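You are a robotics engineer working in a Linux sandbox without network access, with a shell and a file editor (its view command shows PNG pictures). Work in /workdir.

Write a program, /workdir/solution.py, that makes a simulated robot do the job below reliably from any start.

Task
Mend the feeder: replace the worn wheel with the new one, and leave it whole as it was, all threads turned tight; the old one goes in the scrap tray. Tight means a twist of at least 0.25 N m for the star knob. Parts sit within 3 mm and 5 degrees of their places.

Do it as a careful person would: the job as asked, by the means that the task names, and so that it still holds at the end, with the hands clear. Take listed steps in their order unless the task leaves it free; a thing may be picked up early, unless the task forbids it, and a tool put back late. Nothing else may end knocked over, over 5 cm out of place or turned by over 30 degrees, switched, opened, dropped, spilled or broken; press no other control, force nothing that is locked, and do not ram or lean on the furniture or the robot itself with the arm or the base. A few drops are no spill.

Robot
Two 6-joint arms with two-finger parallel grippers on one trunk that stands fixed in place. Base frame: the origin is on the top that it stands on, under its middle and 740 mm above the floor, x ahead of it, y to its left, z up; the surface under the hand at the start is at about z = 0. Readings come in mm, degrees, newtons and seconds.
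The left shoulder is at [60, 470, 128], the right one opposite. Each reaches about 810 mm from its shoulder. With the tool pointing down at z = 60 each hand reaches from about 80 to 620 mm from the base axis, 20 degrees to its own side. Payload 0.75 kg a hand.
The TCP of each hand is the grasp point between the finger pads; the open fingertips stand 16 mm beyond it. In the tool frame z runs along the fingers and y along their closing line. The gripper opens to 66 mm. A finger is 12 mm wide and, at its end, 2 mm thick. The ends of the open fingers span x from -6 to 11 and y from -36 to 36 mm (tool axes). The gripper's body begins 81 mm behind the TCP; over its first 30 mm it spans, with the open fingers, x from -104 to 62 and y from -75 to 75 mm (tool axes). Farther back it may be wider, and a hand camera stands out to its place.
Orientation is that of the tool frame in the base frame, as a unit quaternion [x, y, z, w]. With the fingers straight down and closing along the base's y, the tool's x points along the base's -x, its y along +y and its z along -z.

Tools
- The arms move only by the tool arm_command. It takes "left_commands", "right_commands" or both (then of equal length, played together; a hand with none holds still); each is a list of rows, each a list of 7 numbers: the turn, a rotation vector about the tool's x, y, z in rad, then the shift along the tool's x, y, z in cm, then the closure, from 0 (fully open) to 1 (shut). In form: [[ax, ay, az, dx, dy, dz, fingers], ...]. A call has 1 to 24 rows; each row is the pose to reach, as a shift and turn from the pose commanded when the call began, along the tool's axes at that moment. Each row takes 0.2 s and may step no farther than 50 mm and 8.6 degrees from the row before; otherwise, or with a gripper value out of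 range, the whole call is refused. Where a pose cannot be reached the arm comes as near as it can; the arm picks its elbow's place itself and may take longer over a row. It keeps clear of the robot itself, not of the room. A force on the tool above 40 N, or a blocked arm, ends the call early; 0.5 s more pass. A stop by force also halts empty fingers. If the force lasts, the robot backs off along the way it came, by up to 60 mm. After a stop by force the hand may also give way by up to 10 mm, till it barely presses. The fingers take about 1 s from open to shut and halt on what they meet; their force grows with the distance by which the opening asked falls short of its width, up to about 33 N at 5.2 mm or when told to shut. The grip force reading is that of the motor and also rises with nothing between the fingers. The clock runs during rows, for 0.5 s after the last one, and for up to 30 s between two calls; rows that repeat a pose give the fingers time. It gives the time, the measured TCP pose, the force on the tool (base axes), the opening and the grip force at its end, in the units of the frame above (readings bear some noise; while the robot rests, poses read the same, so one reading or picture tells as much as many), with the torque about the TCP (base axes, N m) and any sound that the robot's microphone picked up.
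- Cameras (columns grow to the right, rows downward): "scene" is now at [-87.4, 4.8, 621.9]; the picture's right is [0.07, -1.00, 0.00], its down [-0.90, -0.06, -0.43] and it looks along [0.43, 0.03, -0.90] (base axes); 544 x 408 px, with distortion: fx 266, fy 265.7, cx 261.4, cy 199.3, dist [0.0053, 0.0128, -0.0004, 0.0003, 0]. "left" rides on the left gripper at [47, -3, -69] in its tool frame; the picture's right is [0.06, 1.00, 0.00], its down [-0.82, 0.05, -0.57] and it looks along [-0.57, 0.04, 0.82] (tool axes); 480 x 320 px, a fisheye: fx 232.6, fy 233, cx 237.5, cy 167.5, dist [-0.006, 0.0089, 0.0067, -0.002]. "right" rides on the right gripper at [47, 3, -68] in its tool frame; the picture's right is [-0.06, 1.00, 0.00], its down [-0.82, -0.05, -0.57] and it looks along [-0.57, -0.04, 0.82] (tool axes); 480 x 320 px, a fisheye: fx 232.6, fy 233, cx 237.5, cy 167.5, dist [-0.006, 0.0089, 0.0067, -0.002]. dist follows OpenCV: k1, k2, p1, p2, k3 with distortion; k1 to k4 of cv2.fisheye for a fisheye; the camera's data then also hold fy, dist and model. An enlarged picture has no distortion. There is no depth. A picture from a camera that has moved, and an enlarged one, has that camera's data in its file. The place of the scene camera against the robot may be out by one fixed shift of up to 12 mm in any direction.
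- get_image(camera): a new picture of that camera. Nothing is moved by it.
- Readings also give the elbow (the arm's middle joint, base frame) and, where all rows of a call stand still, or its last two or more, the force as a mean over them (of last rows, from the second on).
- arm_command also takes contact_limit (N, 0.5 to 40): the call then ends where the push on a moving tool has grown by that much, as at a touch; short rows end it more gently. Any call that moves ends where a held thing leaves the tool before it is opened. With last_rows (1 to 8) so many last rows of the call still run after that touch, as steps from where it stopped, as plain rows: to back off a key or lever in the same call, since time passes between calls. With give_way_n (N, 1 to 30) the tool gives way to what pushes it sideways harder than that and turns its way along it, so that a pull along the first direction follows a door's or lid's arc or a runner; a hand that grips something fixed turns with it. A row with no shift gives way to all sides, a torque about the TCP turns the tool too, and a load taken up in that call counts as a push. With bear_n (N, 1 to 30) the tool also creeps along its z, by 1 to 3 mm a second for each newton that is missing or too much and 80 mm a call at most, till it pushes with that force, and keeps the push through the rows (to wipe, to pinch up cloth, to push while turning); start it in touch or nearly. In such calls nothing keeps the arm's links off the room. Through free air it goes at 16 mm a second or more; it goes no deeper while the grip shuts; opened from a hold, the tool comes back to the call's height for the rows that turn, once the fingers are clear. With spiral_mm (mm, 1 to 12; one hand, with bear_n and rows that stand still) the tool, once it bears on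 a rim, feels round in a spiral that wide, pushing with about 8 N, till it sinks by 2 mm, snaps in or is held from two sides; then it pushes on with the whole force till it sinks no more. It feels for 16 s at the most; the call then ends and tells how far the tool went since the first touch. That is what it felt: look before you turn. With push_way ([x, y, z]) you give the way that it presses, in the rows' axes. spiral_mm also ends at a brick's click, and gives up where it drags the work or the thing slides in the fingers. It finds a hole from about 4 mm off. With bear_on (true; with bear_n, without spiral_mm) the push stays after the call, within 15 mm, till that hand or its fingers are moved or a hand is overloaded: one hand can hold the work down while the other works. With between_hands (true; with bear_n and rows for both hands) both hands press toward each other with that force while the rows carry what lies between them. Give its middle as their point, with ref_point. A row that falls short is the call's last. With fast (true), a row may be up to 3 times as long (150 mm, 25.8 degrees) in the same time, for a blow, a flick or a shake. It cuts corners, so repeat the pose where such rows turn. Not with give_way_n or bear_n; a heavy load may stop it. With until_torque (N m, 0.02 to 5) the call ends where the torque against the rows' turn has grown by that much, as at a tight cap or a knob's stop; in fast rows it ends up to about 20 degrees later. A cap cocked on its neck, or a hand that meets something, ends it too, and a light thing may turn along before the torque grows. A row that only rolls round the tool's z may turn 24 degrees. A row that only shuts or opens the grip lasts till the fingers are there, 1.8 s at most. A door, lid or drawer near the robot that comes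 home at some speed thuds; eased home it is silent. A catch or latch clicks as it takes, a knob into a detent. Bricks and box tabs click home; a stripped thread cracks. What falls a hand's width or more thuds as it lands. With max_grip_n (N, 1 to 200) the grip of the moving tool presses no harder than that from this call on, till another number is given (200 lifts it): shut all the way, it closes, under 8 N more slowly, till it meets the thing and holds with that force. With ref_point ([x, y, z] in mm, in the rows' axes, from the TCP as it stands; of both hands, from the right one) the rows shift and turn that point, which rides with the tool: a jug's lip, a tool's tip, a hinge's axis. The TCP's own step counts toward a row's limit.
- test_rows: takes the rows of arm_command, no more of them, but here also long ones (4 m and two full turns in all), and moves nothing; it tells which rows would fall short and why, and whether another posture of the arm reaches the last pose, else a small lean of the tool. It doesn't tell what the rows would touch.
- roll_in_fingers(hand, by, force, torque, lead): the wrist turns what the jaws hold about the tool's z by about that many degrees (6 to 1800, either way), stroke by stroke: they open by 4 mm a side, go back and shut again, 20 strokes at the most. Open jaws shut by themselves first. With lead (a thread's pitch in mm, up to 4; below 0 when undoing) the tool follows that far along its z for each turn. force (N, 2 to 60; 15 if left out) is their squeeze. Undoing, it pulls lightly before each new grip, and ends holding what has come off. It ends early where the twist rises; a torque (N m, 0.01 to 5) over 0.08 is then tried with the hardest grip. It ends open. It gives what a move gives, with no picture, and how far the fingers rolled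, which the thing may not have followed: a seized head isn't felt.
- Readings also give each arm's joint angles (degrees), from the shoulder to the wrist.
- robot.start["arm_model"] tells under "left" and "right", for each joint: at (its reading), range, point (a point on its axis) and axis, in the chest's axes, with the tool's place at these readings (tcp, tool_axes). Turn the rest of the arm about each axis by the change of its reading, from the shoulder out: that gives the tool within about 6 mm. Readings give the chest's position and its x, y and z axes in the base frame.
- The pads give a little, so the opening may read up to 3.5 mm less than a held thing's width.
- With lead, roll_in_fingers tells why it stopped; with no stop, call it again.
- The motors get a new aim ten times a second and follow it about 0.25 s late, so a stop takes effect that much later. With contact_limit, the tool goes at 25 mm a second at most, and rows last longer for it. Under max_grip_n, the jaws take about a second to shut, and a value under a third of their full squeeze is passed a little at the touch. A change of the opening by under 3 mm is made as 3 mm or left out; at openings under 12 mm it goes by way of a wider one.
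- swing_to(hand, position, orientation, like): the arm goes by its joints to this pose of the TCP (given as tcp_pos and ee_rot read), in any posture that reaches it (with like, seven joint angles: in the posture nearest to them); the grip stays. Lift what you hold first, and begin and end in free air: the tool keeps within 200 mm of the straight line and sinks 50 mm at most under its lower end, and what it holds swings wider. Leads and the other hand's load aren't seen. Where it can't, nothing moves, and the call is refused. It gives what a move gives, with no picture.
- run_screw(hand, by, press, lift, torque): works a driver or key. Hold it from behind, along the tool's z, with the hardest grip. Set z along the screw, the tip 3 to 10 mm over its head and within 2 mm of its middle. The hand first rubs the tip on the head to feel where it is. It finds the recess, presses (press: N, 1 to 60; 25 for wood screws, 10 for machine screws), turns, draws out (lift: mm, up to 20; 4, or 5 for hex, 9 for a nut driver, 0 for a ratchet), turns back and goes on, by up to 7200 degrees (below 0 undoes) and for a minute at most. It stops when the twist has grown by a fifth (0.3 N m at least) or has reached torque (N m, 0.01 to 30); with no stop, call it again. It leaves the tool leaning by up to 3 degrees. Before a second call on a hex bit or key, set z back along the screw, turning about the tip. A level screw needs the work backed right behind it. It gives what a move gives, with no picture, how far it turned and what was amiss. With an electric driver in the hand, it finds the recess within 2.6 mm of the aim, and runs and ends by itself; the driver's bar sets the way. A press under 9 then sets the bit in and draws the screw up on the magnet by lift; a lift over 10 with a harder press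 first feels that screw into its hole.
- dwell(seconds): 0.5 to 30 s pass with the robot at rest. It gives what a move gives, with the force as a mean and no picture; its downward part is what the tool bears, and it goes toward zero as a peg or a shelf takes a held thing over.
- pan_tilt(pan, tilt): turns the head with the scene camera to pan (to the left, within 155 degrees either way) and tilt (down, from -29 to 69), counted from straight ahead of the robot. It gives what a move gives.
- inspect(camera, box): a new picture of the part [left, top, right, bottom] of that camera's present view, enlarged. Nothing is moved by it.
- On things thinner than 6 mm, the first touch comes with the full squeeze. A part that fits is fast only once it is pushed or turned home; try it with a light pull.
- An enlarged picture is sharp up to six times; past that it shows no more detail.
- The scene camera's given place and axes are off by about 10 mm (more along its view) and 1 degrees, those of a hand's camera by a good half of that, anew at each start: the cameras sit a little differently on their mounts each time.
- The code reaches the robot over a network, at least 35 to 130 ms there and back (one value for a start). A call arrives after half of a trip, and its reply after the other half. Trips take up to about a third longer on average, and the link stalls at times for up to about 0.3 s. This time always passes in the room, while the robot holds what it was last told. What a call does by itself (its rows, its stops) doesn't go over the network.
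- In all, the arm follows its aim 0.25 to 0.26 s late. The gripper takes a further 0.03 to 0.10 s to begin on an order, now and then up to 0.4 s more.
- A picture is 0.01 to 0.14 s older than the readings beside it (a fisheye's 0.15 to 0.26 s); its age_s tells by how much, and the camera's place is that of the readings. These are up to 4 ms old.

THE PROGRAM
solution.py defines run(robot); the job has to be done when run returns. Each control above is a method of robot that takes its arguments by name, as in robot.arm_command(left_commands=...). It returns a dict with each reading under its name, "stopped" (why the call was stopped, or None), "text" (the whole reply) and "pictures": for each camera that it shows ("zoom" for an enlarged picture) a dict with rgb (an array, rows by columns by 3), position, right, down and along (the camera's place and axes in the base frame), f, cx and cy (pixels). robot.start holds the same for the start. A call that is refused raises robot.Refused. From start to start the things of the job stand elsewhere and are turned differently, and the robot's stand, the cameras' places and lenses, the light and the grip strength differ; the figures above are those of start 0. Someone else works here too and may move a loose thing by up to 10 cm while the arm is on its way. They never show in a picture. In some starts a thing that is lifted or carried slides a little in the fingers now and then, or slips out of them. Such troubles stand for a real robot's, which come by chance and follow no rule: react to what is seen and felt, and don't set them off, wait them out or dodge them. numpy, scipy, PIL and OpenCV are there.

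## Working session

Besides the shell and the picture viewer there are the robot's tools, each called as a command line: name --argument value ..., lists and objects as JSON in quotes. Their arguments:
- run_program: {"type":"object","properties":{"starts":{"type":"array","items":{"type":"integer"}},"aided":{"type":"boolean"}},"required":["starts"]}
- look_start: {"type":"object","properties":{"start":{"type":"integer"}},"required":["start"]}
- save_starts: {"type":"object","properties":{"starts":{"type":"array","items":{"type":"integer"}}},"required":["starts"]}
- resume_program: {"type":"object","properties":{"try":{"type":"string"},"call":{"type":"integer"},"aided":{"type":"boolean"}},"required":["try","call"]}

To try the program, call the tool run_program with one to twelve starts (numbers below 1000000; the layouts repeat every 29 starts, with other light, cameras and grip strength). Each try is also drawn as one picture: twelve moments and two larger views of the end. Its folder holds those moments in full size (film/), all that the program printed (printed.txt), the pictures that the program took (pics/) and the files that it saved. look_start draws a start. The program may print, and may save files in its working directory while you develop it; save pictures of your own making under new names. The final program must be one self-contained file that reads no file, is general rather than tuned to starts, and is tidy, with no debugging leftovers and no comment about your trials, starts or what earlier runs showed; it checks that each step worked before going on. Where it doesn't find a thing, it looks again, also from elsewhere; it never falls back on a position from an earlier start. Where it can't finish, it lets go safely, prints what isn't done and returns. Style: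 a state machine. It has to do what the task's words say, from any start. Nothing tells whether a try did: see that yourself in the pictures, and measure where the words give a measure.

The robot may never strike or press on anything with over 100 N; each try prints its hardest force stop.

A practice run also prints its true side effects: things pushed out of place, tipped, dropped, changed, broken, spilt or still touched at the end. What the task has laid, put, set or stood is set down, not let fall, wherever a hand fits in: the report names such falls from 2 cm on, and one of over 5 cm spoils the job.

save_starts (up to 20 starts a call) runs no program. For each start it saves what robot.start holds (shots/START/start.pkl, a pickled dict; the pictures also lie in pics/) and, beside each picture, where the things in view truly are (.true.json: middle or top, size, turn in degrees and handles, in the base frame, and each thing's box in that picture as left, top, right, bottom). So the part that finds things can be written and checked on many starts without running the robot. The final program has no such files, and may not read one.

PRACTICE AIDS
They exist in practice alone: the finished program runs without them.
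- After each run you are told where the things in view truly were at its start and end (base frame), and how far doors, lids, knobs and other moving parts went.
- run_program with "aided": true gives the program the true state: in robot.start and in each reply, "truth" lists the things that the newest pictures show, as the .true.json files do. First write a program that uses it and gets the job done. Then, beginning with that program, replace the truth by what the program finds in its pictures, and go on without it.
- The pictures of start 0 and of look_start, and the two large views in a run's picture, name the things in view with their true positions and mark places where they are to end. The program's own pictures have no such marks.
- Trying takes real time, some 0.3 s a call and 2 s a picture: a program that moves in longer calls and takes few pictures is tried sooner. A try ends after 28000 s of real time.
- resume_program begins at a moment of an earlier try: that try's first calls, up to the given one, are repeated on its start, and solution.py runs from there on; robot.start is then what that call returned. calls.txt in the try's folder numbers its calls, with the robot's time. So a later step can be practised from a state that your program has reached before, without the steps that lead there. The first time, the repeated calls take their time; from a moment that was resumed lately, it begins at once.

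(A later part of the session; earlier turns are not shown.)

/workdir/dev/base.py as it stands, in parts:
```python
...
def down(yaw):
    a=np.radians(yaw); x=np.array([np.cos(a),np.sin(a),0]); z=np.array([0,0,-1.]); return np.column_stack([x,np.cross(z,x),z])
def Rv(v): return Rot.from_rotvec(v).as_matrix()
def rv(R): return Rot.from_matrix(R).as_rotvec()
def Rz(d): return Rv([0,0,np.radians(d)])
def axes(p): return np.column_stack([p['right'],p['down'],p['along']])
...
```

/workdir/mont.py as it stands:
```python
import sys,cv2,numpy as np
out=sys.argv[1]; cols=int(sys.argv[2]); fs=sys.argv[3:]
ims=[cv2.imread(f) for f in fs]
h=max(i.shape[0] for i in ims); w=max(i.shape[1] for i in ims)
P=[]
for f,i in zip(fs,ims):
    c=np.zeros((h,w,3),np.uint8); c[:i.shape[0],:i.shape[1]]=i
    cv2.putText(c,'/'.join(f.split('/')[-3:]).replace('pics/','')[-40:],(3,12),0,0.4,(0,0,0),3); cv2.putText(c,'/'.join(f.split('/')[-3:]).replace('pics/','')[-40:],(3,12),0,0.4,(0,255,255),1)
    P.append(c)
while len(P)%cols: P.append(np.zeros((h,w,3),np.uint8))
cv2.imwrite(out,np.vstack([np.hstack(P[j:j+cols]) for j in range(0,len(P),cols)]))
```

View /tmp/a.png

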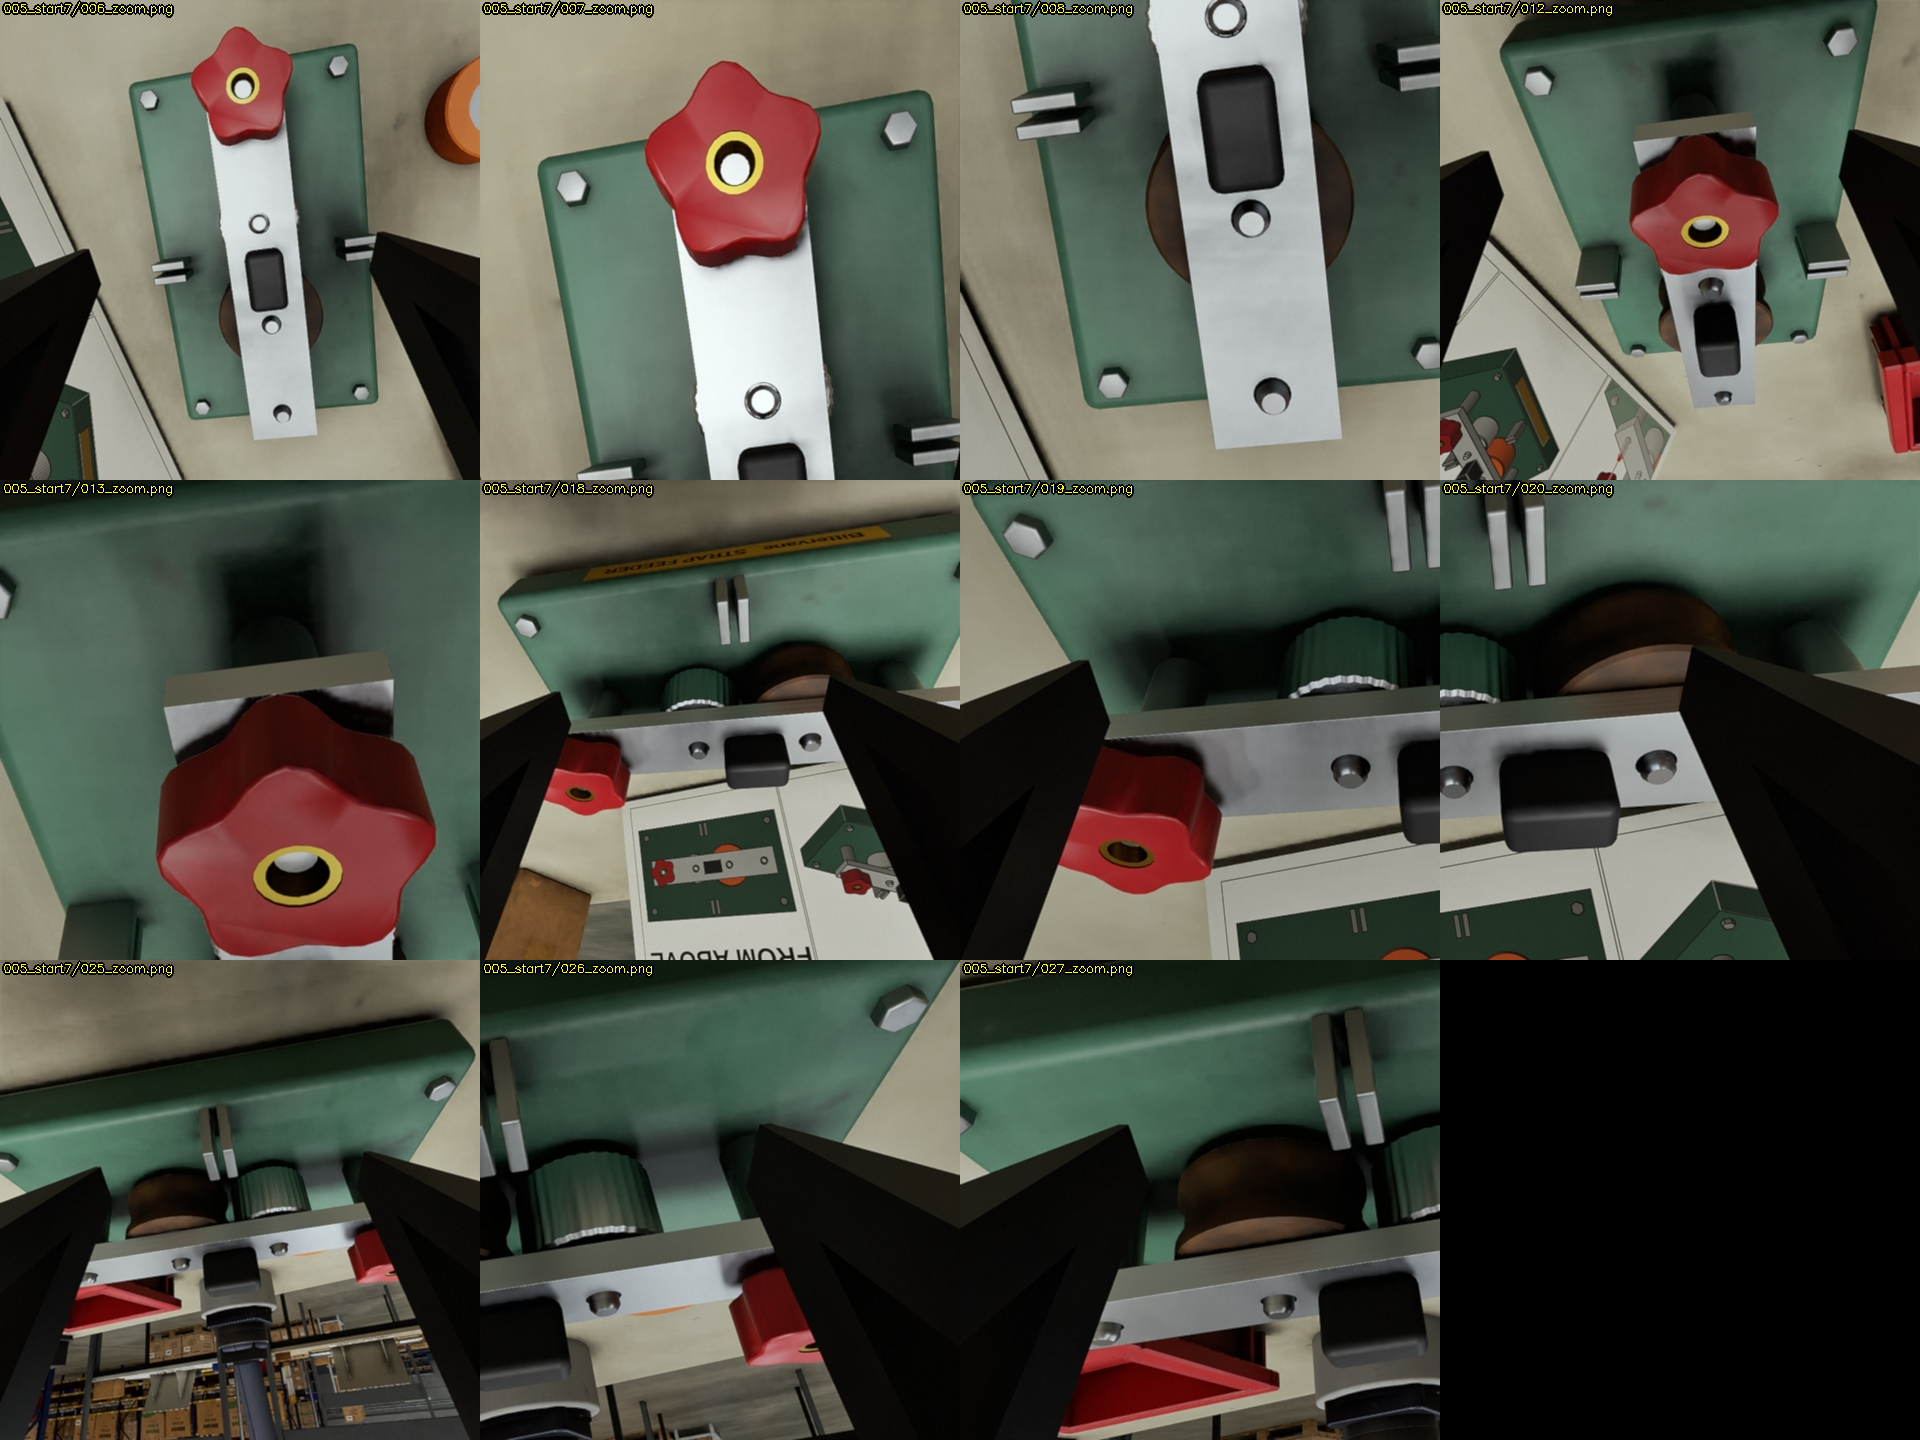

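```bash
cd /workdir; python3 -c "
import pickle,numpy as np
from scipy.spatial.transform import Rotation as Rot
np.set_printoptions(precision=2,suppress=True,linewidth=200)
for i in range(0,29,2):
    s=pickle.load(open(f'shots/{i}/start.pkl','rb'))
    o=[]
    for h in ('left','right'):
        c=s['pictures'][h]; Rt=Rot.from_quat(s[h+'_ee_rot']).as_matrix(); A=np.column_stack([c['right'],c['down'],c['along']])
        o.append(f\"{Rt.T@(c['position']-s[h+'_tcp_pos'])} {np.degrees(Rot.from_matrix(Rt.T@A).as_rotvec())} {c['f']} {c['cx']} {c['cy']} {c['model']} {c['rgb'].shape[:2]}\")
    print(i,*o, s['pictures']['scene']['f'],s['left_finger_gap'])
"; python3 mont.py /tmp/a.png 4 shots/{1,2,3,4,5,6,7,8}/pics/000_right.png shots/{1,2,3,4}/pics/000_left.png
```

```text
0 [ 47.57  -3.73 -68.59] [-28.03 -26.38  83.63] 232.6 237.5 167.5 fisheye (320, 480) [ 47.58   1.51 -68.85] [-26.71 -28.51  90.26] 232.6 237.5 167.5 fisheye (320, 480) 266.0 65.9
2 [ 46.07  -3.14 -68.29] [-28.12 -26.43  83.58] 232.6 237.5 167.5 fisheye (320, 480) [ 45.54   2.97 -68.81] [-26.87 -28.5   90.21] 232.6 237.5 167.5 fisheye (320, 480) 206.4 66.1
4 [ 47.4   -1.94 -68.77] [-28.21 -26.44  83.66] 232.6 237.5 167.5 fisheye (320, 480) [ 47.69   3.86 -68.73] [-27.01 -28.45  90.14] 232.6 237.5 167.5 fisheye (320, 480) 268.6 66.0
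6 [ 46.95  -2.04 -68.79] [-28.09 -26.57  83.5 ] 232.6 237.5 167.5 fisheye (320, 480) [ 46.84   4.23 -68.84] [-26.88 -28.59  90.19] 232.6 237.5 167.5 fisheye (320, 480) 249.4 65.9
8 [ 46.32  -2.38 -68.69] [-28.1  -26.33  83.51] 232.6 237.5 167.5 fisheye (320, 480) [ 46.22   4.22 -68.74] [-26.91 -28.41  90.28] 232.6 237.5 167.5 fisheye (320, 480) 277.5 65.9
10 [ 47.95  -2.04 -68.68] [-28.08 -26.49  83.57] 232.6 237.5 167.5 fisheye (320, 480) [ 48.92   3.52 -69.07] [-26.88 -28.66  90.21] 232.6 237.5 167.5 fisheye (320, 480) 288.6 65.9
12 [ 47.95  -2.54 -68.59] [-28.05 -26.45  83.56] 232.6 237.5 167.5 fisheye (320, 480) [ 48.65   2.35 -68.58] [-26.87 -28.4   90.13] 232.6 237.5 167.5 fisheye (320, 480) 265.1 66.1
14 [ 47.55  -2.24 -68.69] [-28.06 -26.51  83.55] 232.6 237.5 167.5 fisheye (320, 480) [ 48.58   2.95 -69.08] [-26.89 -28.44  90.25] 232.6 237.5 167.5 fisheye (320, 480) 218.5 66.0
16 [ 46.85  -3.85 -68.83] [-27.95 -26.39  83.59] 232.6 237.5 167.5 fisheye (320, 480) [ 46.74   0.99 -68.78] [-26.81 -28.49  90.24] 232.6 237.5 167.5 fisheye (320, 480) 241.4 65.9
18 [ 46.77  -1.79 -68.88] [-28.13 -26.25  83.69] 232.6 237.5 167.5 fisheye (320, 480) [ 47.36   4.18 -68.57] [-26.85 -28.44  90.19] 232.6 237.5 167.5 fisheye (320, 480) 228.5 66.1
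20 [ 48.05  -2.66 -68.85] [-28.01 -26.41  83.66] 232.6 237.5 167.5 fisheye (320, 480) [ 49.04   2.76 -68.83] [-26.91 -28.62  90.27] 232.6 237.5 167.5 fisheye (320, 480) 230.4 66.0
22 [ 47.83  -3.2  -68.51] [-28.04 -26.43  83.71] 232.6 237.5 167.5 fisheye (320, 480) [ 48.66   2.2  -68.85] [-26.86 -28.47  90.27] 232.6 237.5 167.5 fisheye (320, 480) 205.9 66.0
24 [ 47.95  -2.34 -68.59] [-28.06 -26.4   83.63] 232.6 237.5 167.5 fisheye (320, 480) [ 48.84   2.31 -68.78] [-26.98 -28.44  90.23] 232.6 237.5 167.5 fisheye (320, 480) 238.0 66.0
26 [ 48.15  -2.78 -68.88] [-28.25 -26.42  83.51] 232.6 237.5 167.5 fisheye (320, 480) [ 49.08   2.58 -69.16] [-26.97 -28.47  90.28] 232.6 237.5 167.5 fisheye (320, 480) 246.8 66.0
28 [ 46.58  -4.   -68.65] [-28.12 -26.51  83.38] 232.6 237.5 167.5 fisheye (320, 480) [ 45.56   1.35 -69.  ] [-26.93 -28.47  89.99] 232.6 237.5 167.5 fisheye (320, 480) 211.0 66.0
```

View /tmp/a.png

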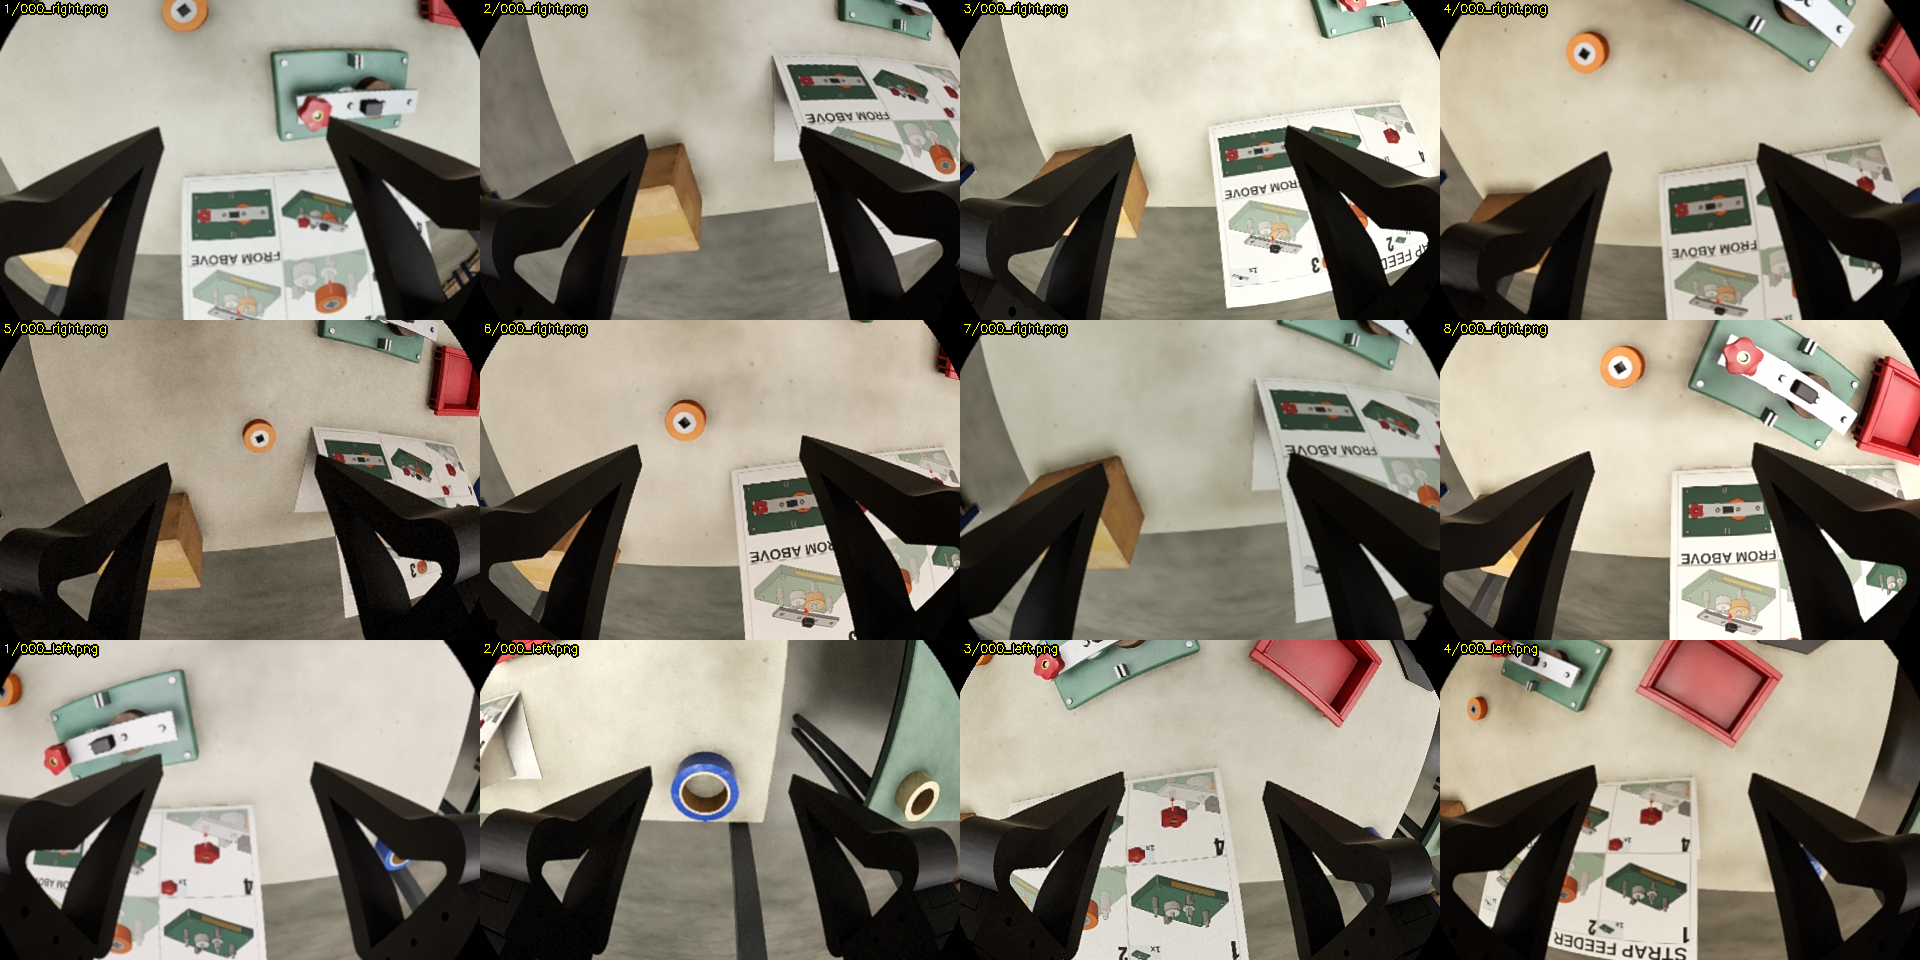

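```bash
cd /workdir; ls . dev runs; python3 -c "
import pickle,numpy as np
for i in range(0,29):
    s=pickle.load(open(f'shots/{i}/start.pkl','rb'))
    print(i,[(s['pictures'][h]['f'],s['pictures'][h]['model'],s['pictures'][h]['rgb'].shape[:2]) for h in ('left','right','scene')])
" | awk 'NR%2==0'
```

```text
.:
dev
mont.py
pics
runs
shots
solution.py
start0

dev:
base.py

runs:
003_start2
004_start0
005_start7
1 [(232.6, 'fisheye', (320, 480)), (232.6, 'fisheye', (320, 480)), (252.1, 'radial', (408, 544))]
3 [(232.6, 'fisheye', (320, 480)), (232.6, 'fisheye', (320, 480)), (209.4, 'radial', (408, 544))]
5 [(232.6, 'fisheye', (320, 480)), (232.6, 'fisheye', (320, 480)), (231.4, 'radial', (408, 544))]
7 [(232.6, 'fisheye', (320, 480)), (232.6, 'fisheye', (320, 480)), (286.8, 'radial', (408, 544))]
9 [(232.6, 'fisheye', (320, 480)), (232.6, 'fisheye', (320, 480)), (226.3, 'radial', (408, 544))]
11 [(232.6, 'fisheye', (320, 480)), (232.6, 'fisheye', (320, 480)), (260.2, 'radial', (408, 544))]
13 [(232.6, 'fisheye', (320, 480)), (232.6, 'fisheye', (320, 480)), (278.5, 'radial', (408, 544))]
15 [(232.6, 'fisheye', (320, 480)), (232.6, 'fisheye', (320, 480)), (263.4, 'radial', (408, 544))]
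17 [(232.6, 'fisheye', (320, 480)), (232.6, 'fisheye', (320, 480)), (251.8, 'radial', (408, 544))]
19 [(232.6, 'fisheye', (320, 480)), (232.6, 'fisheye', (320, 480)), (264.4, 'radial', (408, 544))]
21 [(232.6, 'fisheye', (320, 480)), (232.6, 'fisheye', (320, 480)), (244.9, 'radial', (408, 544))]
23 [(232.6, 'fisheye', (320, 480)), (232.6, 'fisheye', (320, 480)), (235.7, 'radial', (408, 544))]
25 [(232.6, 'fisheye', (320, 480)), (232.6, 'fisheye', (320, 480)), (223.4, 'radial', (408, 544))]
27 [(232.6, 'fisheye', (320, 480)), (232.6, 'fisheye', (320, 480)), (236.5, 'radial', (408, 544))]
```

```bash
cd /workdir; cat > dev/ba0.py <<'EOF'
import sys,json; sys.path.insert(0,'dev')
from base import *
from scipy.optimize import least_squares
D='runs/005_start7/pics/'
obs={'A':{6:dict(bpp=(149,100),bpm=(338,65),bmp=(202,407),bmm=(362,392),tmp=(254,440),tmm=(317,435)),
 7:dict(bpp=(92,187),bpm=(420,128),stud=(254,168),ring=(255,161),idler=(283,400)),
 8:dict(bmp=(153,383),post=(313,400),shaft=(291,223),idler=(266,17),tmp=(256,449),tmm=(382,438))},
'B':{12:dict(bpp=(98,82),bpm=(402,43),bmp=(198,351),bmm=(360,338),tpp=(195,141),tpm=(317,127),upp=(194,125),upm=(316,112),tmp=(255,408),tmm=(316,404),ring=(265,231),post=(283,401)),
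 13:dict(tpp=(165,227),tpm=(394,200),upp=(168,195),upm=(391,172),ring=(298,396))},
'C':{18:dict(bpm=(47,146),idler=(219,274),shaft=(333,265),ring=(100,313)),19:dict(bpm=(66,58),idler=(391,298),ring=(166,372)),20:dict(shaft=(220,294),idler=(16,308))},
'D':{25:dict(bpp=(442,131),bmp=(7,204),idler=(280,293),shaft=(181,308),post=(90,324)),26:dict(bpp=(422,53),idler=(124,352)),27:dict(shaft=(319,355),post=(148,382))}}
G0=dict(bx=88,by=48,bz=27,tz=67,px=-72,sx=-28,ix=18,pz=71,rx=68,rz=87,pc=-2,pw=16)
def pts(g):
    P={}
    for a,sa in (('p',1),('m',-1)):
        for b,sb in (('p',1),('m',-1)):
            P['b'+a+b]=(sa*g['bx'],sb*g['by'],g['bz']); P['t'+a+b]=(g['pc']+sa*86,sb*g['pw'],g['tz']); P['u'+a+b]=(g['pc']+sa*86,sb*g['pw'],60)
    P.update(post=(g['px'],0,g['pz']),shaft=(g['sx'],0,g['pz']),idler=(g['ix'],0,g['pz']),stud=(g['rx'],0,83),ring=(g['rx'],0,g['rz']))
    return P
J={n:json.load(open(D+f'{n:03d}_zoom.json')) for v in obs.values() for n in v}
RF=Rz(-107); fc=np.array([263,-103,0.])
def res(x):
    g=dict(zip(G0,x[24:])); P=pts(g); r=[]
    for i,v in enumerate(obs.values()):
        for n,o in v.items():
            c=J[n]; A=Rv(x[6*i:6*i+3]/100)@RF.T@axes(c); p=RF.T@(np.array(c['position'])-fc)+x[6*i+3:6*i+6]
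            for k,uv in o.items():
                X=A.T@(np.array(P[k])-p); r+=[c['f']*X[0]/X[2]+c['cx']-uv[0],c['f']*X[1]/X[2]+c['cy']-uv[1]]
    return np.array(r)
s=least_squares(res,np.r_[np.zeros(24),list(G0.values())],loss='soft_l1')
print({k:round(float(v),1) for k,v in zip(G0,s.x[24:])}); print(np.std(s.fun))
x=s.x[:24].reshape(4,6); print(np.c_[np.degrees(x[:,:3]/100),x[:,3:]])
EOF
python3 dev/ba0.py
```

```text
{'bx': 87.7, 'by': 48.1, 'bz': 32.5, 'tz': 67.6, 'px': -73.8, 'sx': -28.7, 'ix': 18.3, 'pz': 70.7, 'rx': 67.7, 'rz': 86.8, 'pc': -2.0, 'pw': 15.9}
0.8686447062699083
[[  2.35  -2.42  -4.5    2.07   2.1  -14.53]
 [ -0.22  -2.16  -4.09  -3.28   1.87 -15.54]
 [  0.27  -0.47  -4.38  -0.12  15.03 -15.59]
 [  0.42  -3.85  -3.73   7.16  -5.33 -13.13]]
```

```bash
cd /workdir; cat >> dev/base.py <<'EOF'
def mk(R,p):
    T=np.eye(4); T[:3,:3]=R; T[:3,3]=p; return T
inv=np.linalg.inv
class Kin:
    def __init__(s,start,h):
        m=start['arm_model'][h]; I=[0,1,3,4,5,6]
        s.at=np.radians(np.array(m['at'])[I]); s.rng=np.radians(np.array(m['range'])[I])
        s.pt=np.array(m['point'])[I]+start['chest position']; s.ax=np.array(m['axis'])[I]; s.ax/=np.linalg.norm(s.ax,axis=1)[:,None]
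        s.T0=mk(Rot.from_matrix(np.array(m['tool_axes']).T).as_matrix(),np.array(m['tcp'])+start['chest position'])
    def fk(s,q,jac=False):
        T=np.eye(4); A=[];P=[]
        for a,p,d in zip(s.ax,s.pt,q-s.at):
            A.append(T[:3,:3]@a); P.append(T[:3,:3]@p+T[:3,3]); R=Rv(a*d); T=T@mk(R,p-R@p)
        T=T@s.T0
        if not jac: return T
        A=np.array(A); P=np.array(P)
        return T,np.vstack([np.cross(A,T[:3,3]-P).T,A.T])
    def ik(s,T,q):
        q=q.copy()
        for i in range(30):
            F,J=s.fk(q,True); e=np.r_[T[:3,3]-F[:3,3],rv(T[:3,:3]@F[:3,:3].T)]
            d=np.linalg.solve(J,e); q+=d*min(1,0.3/max(1e-9,abs(d).max()))
            if abs(d).max()<1e-7: break
        return q
def pose(r,h): return mk(Rot.from_quat(r[h+'_ee_rot']).as_matrix(),r[h+'_tcp_pos'])
def joints(r,h): return np.radians(np.array(r[h+'_joint angles'])[[0,1,3,4,5,6]])
def rows_to(T0,T1,g,n=None,hold=1):
    D=inv(T0)@T1; w=rv(D[:3,:3]); d=D[:3,3]
    n=max(n or 1,int(np.ceil(np.linalg.norm(d)/30)),int(np.ceil(np.degrees(np.linalg.norm(w))/8)))
    return [[*(w*min(1,(i+1)/n)),*(d*min(1,(i+1)/n)/10),g] for i in range(n+hold)]
EOF
cat dev/base.py > solution.py; cat >> solution.py <<'EOF'
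def run(robot):
    h='right'; log=[]
    robot.swing_to(hand='left',position=[250,400,250],orientation=list(Rot.from_matrix(down(180)).as_quat()))
    T={t['name']:t for t in robot.start['truth'] if 'centre' in t}
    F=mk(Rz(T['strap feeder']['yaw']),np.array(T['strap feeder']['centre'])*[1,1,0])
    K=Kin(robot.start,h); st={}
    def swing(T):
        st['r']=robot.swing_to(hand=h,position=list(T[:3,3]),orientation=list(Rot.from_matrix(T[:3,:3]).as_quat())); st['T']=T
    def move(T,g=0,hold=2):
        st['r']=robot.arm_command(right_commands=rows_to(st['T'],T,g,hold=hold)); st['T']=T
    def rec(tag,box=None):
        p=robot.inspect(camera=h,box=box)['pictures']['zoom'] if box else None
        log.append(dict(tag=tag,cmd=st['T'].copy(),r={k:v for k,v in st['r'].items() if k not in('pictures',)},pic=p))
    swing(mk(down(-90),[150,-300,140]))
    for g in (0,0.45,0.75,1):
        move(st['T'],g,hold=6); rec('finger',[90,100,390,230])
    rec('finger',[190,100,290,170])
    move(st['T'],0,hold=6)
    swing(F@mk(down(0),[0,0,170]))
    for y in (0,45,90,135,90,0,-45,-90,0):
        move(F@mk(down(y),[0,0,170])); rec('roll',[70,40,410,130])
    for p in ([80,0,150],[0,0,150],[-60,0,150],[0,70,150],[0,-70,150],[0,0,250],[0,0,150]):
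        move(F@mk(down(0),p)); rec('shift',[70,40,410,130])
    q=K.ik(st['T'],joints(st['r'],h))
    for k,d in enumerate([1.5,-0.3,-0.3,-0.3,-0.3,-0.3,-0.3,-0.3,-0.5,-0.5,0.4,0.4,0.4,0.4,0.4,0.5]):
        q=q+np.radians(d)*np.array([1,1,-1,1,1,1]); move(K.fk(q)); rec('step',[70,40,410,130])
    pickle.dump(dict(log=log,start=robot.start),open('log.pkl','wb'))
EOF
```

```text
(no output)
```

run_program --starts '[0,5,21,24]' --aided true

```text
start 0: the program ran to its end; ended at 71 s after 77 calls; force stops 0; side effects: none; picture: runs/006_start0/film.png
truly, at the start (base frame, mm): strap feeder middle [180.0, -6.0, 42.0], turned -97.0 degrees; new wheel middle [267.0, -178.0, 12.0], turned -40.0 degrees; bridge plate middle [181.0, -4.0, 73.0], turned -97.0 degrees; star knob middle [172.0, -74.0, 77.0], turned -97.0 degrees; worn wheel middle [184.0, 22.0, 46.0], turned -97.0 degrees; scrap tray top [174.0, 264.0, 4.0], turned -91.0 degrees; leaflet middle [478.0, 13.0, 133.0], turned -100.0 degrees; scrap tray middle [174.0, 264.0, 20.0], turned -91.0 degrees
truly, at the end (base frame, mm): strap feeder middle [180.0, -6.0, 42.0], turned -97.0 degrees; new wheel middle [267.0, -178.0, 12.0], turned -40.0 degrees; bridge plate middle [181.0, -4.0, 73.0], turned -97.0 degrees; star knob middle [172.0, -74.0, 77.0], turned -97.0 degrees; worn wheel middle [184.0, 22.0, 46.0], turned -97.0 degrees; scrap tray top [174.0, 264.0, 4.0], turned -91.0 degrees; scrap tray middle [174.0, 264.0, 20.0], turned -91.0 degrees; leaflet middle [478.0, 13.0, 133.0], turned -100.0 degrees; tape roll middle [550.0, 555.0, 24.0], turned 0.0 degrees

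start 5: the program ran to its end; ended at 70 s after 77 calls; force stops 0; side effects: none; picture: runs/006_start5/film.png
truly, at the start (base frame, mm): strap feeder middle [203.0, -139.0, 42.0], turned -96.0 degrees; new wheel middle [412.0, -341.0, 12.0], turned -161.0 degrees; bridge plate middle [203.0, -137.0, 73.0], turned -96.0 degrees; star knob middle [196.0, -207.0, 77.0], turned -96.0 degrees; worn wheel middle [206.0, -111.0, 46.0], turned -96.0 degrees; scrap tray top [290.0, 99.0, 4.0], turned -87.0 degrees; tape roll middle [600.0, 455.0, 24.0], turned 0.0 degrees; supplies carton middle [590.0, -575.0, 65.0], turned -86.0 degrees; leaflet middle [521.0, -49.0, 133.0], turned -96.0 degrees
truly, at the end (base frame, mm): strap feeder middle [203.0, -139.0, 42.0], turned -96.0 degrees; new wheel middle [412.0, -341.0, 12.0], turned -161.0 degrees; bridge plate middle [203.0, -137.0, 73.0], turned -96.0 degrees; star knob middle [196.0, -207.0, 77.0], turned -96.0 degrees; worn wheel middle [206.0, -111.0, 46.0], turned -96.0 degrees; scrap tray top [290.0, 99.0, 4.0], turned -87.0 degrees; scrap tray middle [290.0, 99.0, 20.0], turned -87.0 degrees; leaflet middle [521.0, -49.0, 133.0], turned -96.0 degrees; tape roll middle [600.0, 455.0, 24.0], turned 0.0 degrees

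start 21: the program ran to its end; ended at 73 s after 77 calls; force stops 0; side effects: none; picture: runs/006_start21/film.png
truly, at the start (base frame, mm): strap feeder middle [261.0, -45.0, 42.0], turned -103.0 degrees; new wheel middle [108.0, -159.0, 12.0], turned 144.0 degrees; bridge plate middle [261.0, -43.0, 73.0], turned -103.0 degrees; star knob middle [246.0, -111.0, 77.0], turned -103.0 degrees; worn wheel middle [267.0, -18.0, 46.0], turned -103.0 degrees; scrap tray top [232.0, 188.0, 4.0], turned -115.0 degrees; leaflet middle [486.0, -52.0, 133.0], turned -82.0 degrees; scrap tray middle [232.0, 188.0, 20.0], turned -115.0 degrees
truly, at the end (base frame, mm): strap feeder middle [261.0, -45.0, 42.0], turned -103.0 degrees; new wheel middle [108.0, -159.0, 12.0], turned 144.0 degrees; bridge plate middle [261.0, -43.0, 73.0], turned -103.0 degrees; star knob middle [246.0, -111.0, 77.0], turned -103.0 degrees; worn wheel middle [267.0, -18.0, 46.0], turned -103.0 degrees; scrap tray top [232.0, 188.0, 4.0], turned -115.0 degrees; leaflet middle [486.0, -52.0, 133.0], turned -82.0 degrees; scrap tray middle [232.0, 188.0, 20.0], turned -115.0 degrees; tape roll middle [550.0, 455.0, 24.0], turned 0.0 degrees

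start 24: the program ran to its end; ended at 74 s after 77 calls; force stops 0; side effects: none; picture: runs/006_start24/film.png
truly, at the start (base frame, mm): strap feeder middle [193.0, -33.0, 42.0], turned -100.0 degrees; new wheel middle [259.0, -213.0, 12.0], turned -26.0 degrees; bridge plate middle [193.0, -31.0, 73.0], turned -100.0 degrees; star knob middle [181.0, -100.0, 77.0], turned -100.0 degrees; worn wheel middle [198.0, -5.0, 46.0], turned -100.0 degrees; scrap tray top [204.0, 267.0, 4.0], turned -86.0 degrees; leaflet middle [465.0, -118.0, 133.0], turned -76.0 degrees; scrap tray middle [204.0, 267.0, 20.0], turned -86.0 degrees
truly, at the end (base frame, mm): strap feeder middle [193.0, -33.0, 42.0], turned -100.0 degrees; new wheel middle [259.0, -213.0, 12.0], turned -26.0 degrees; bridge plate middle [193.0, -31.0, 73.0], turned -100.0 degrees; star knob middle [181.0, -100.0, 77.0], turned -100.0 degrees; worn wheel middle [198.0, -5.0, 46.0], turned -100.0 degrees; scrap tray top [204.0, 267.0, 4.0], turned -86.0 degrees; scrap tray middle [204.0, 267.0, 20.0], turned -86.0 degrees; leaflet middle [465.0, -118.0, 133.0], turned -76.0 degrees; tape roll middle [600.0, 505.0, 24.0], turned 0.0 degrees
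```

```bash
cd /workdir; ls runs
```

```text
003_start2
004_start0
005_start7
006_start0
006_start21
006_start24
006_start5
```

```bash
cd /workdir; python3 mont.py /tmp/a.png 4 $(ls runs/006_start0/pics/*zoom.png | sed -n '1p;3p;4p;5p') $(ls runs/006_start5/pics/*zoom.png | sed -n '1p;2p;5p;6p') $(ls runs/006_start21/pics/*zoom.png | sed -n '1p;8p;15p;17p')
```

```text
(no output)
```

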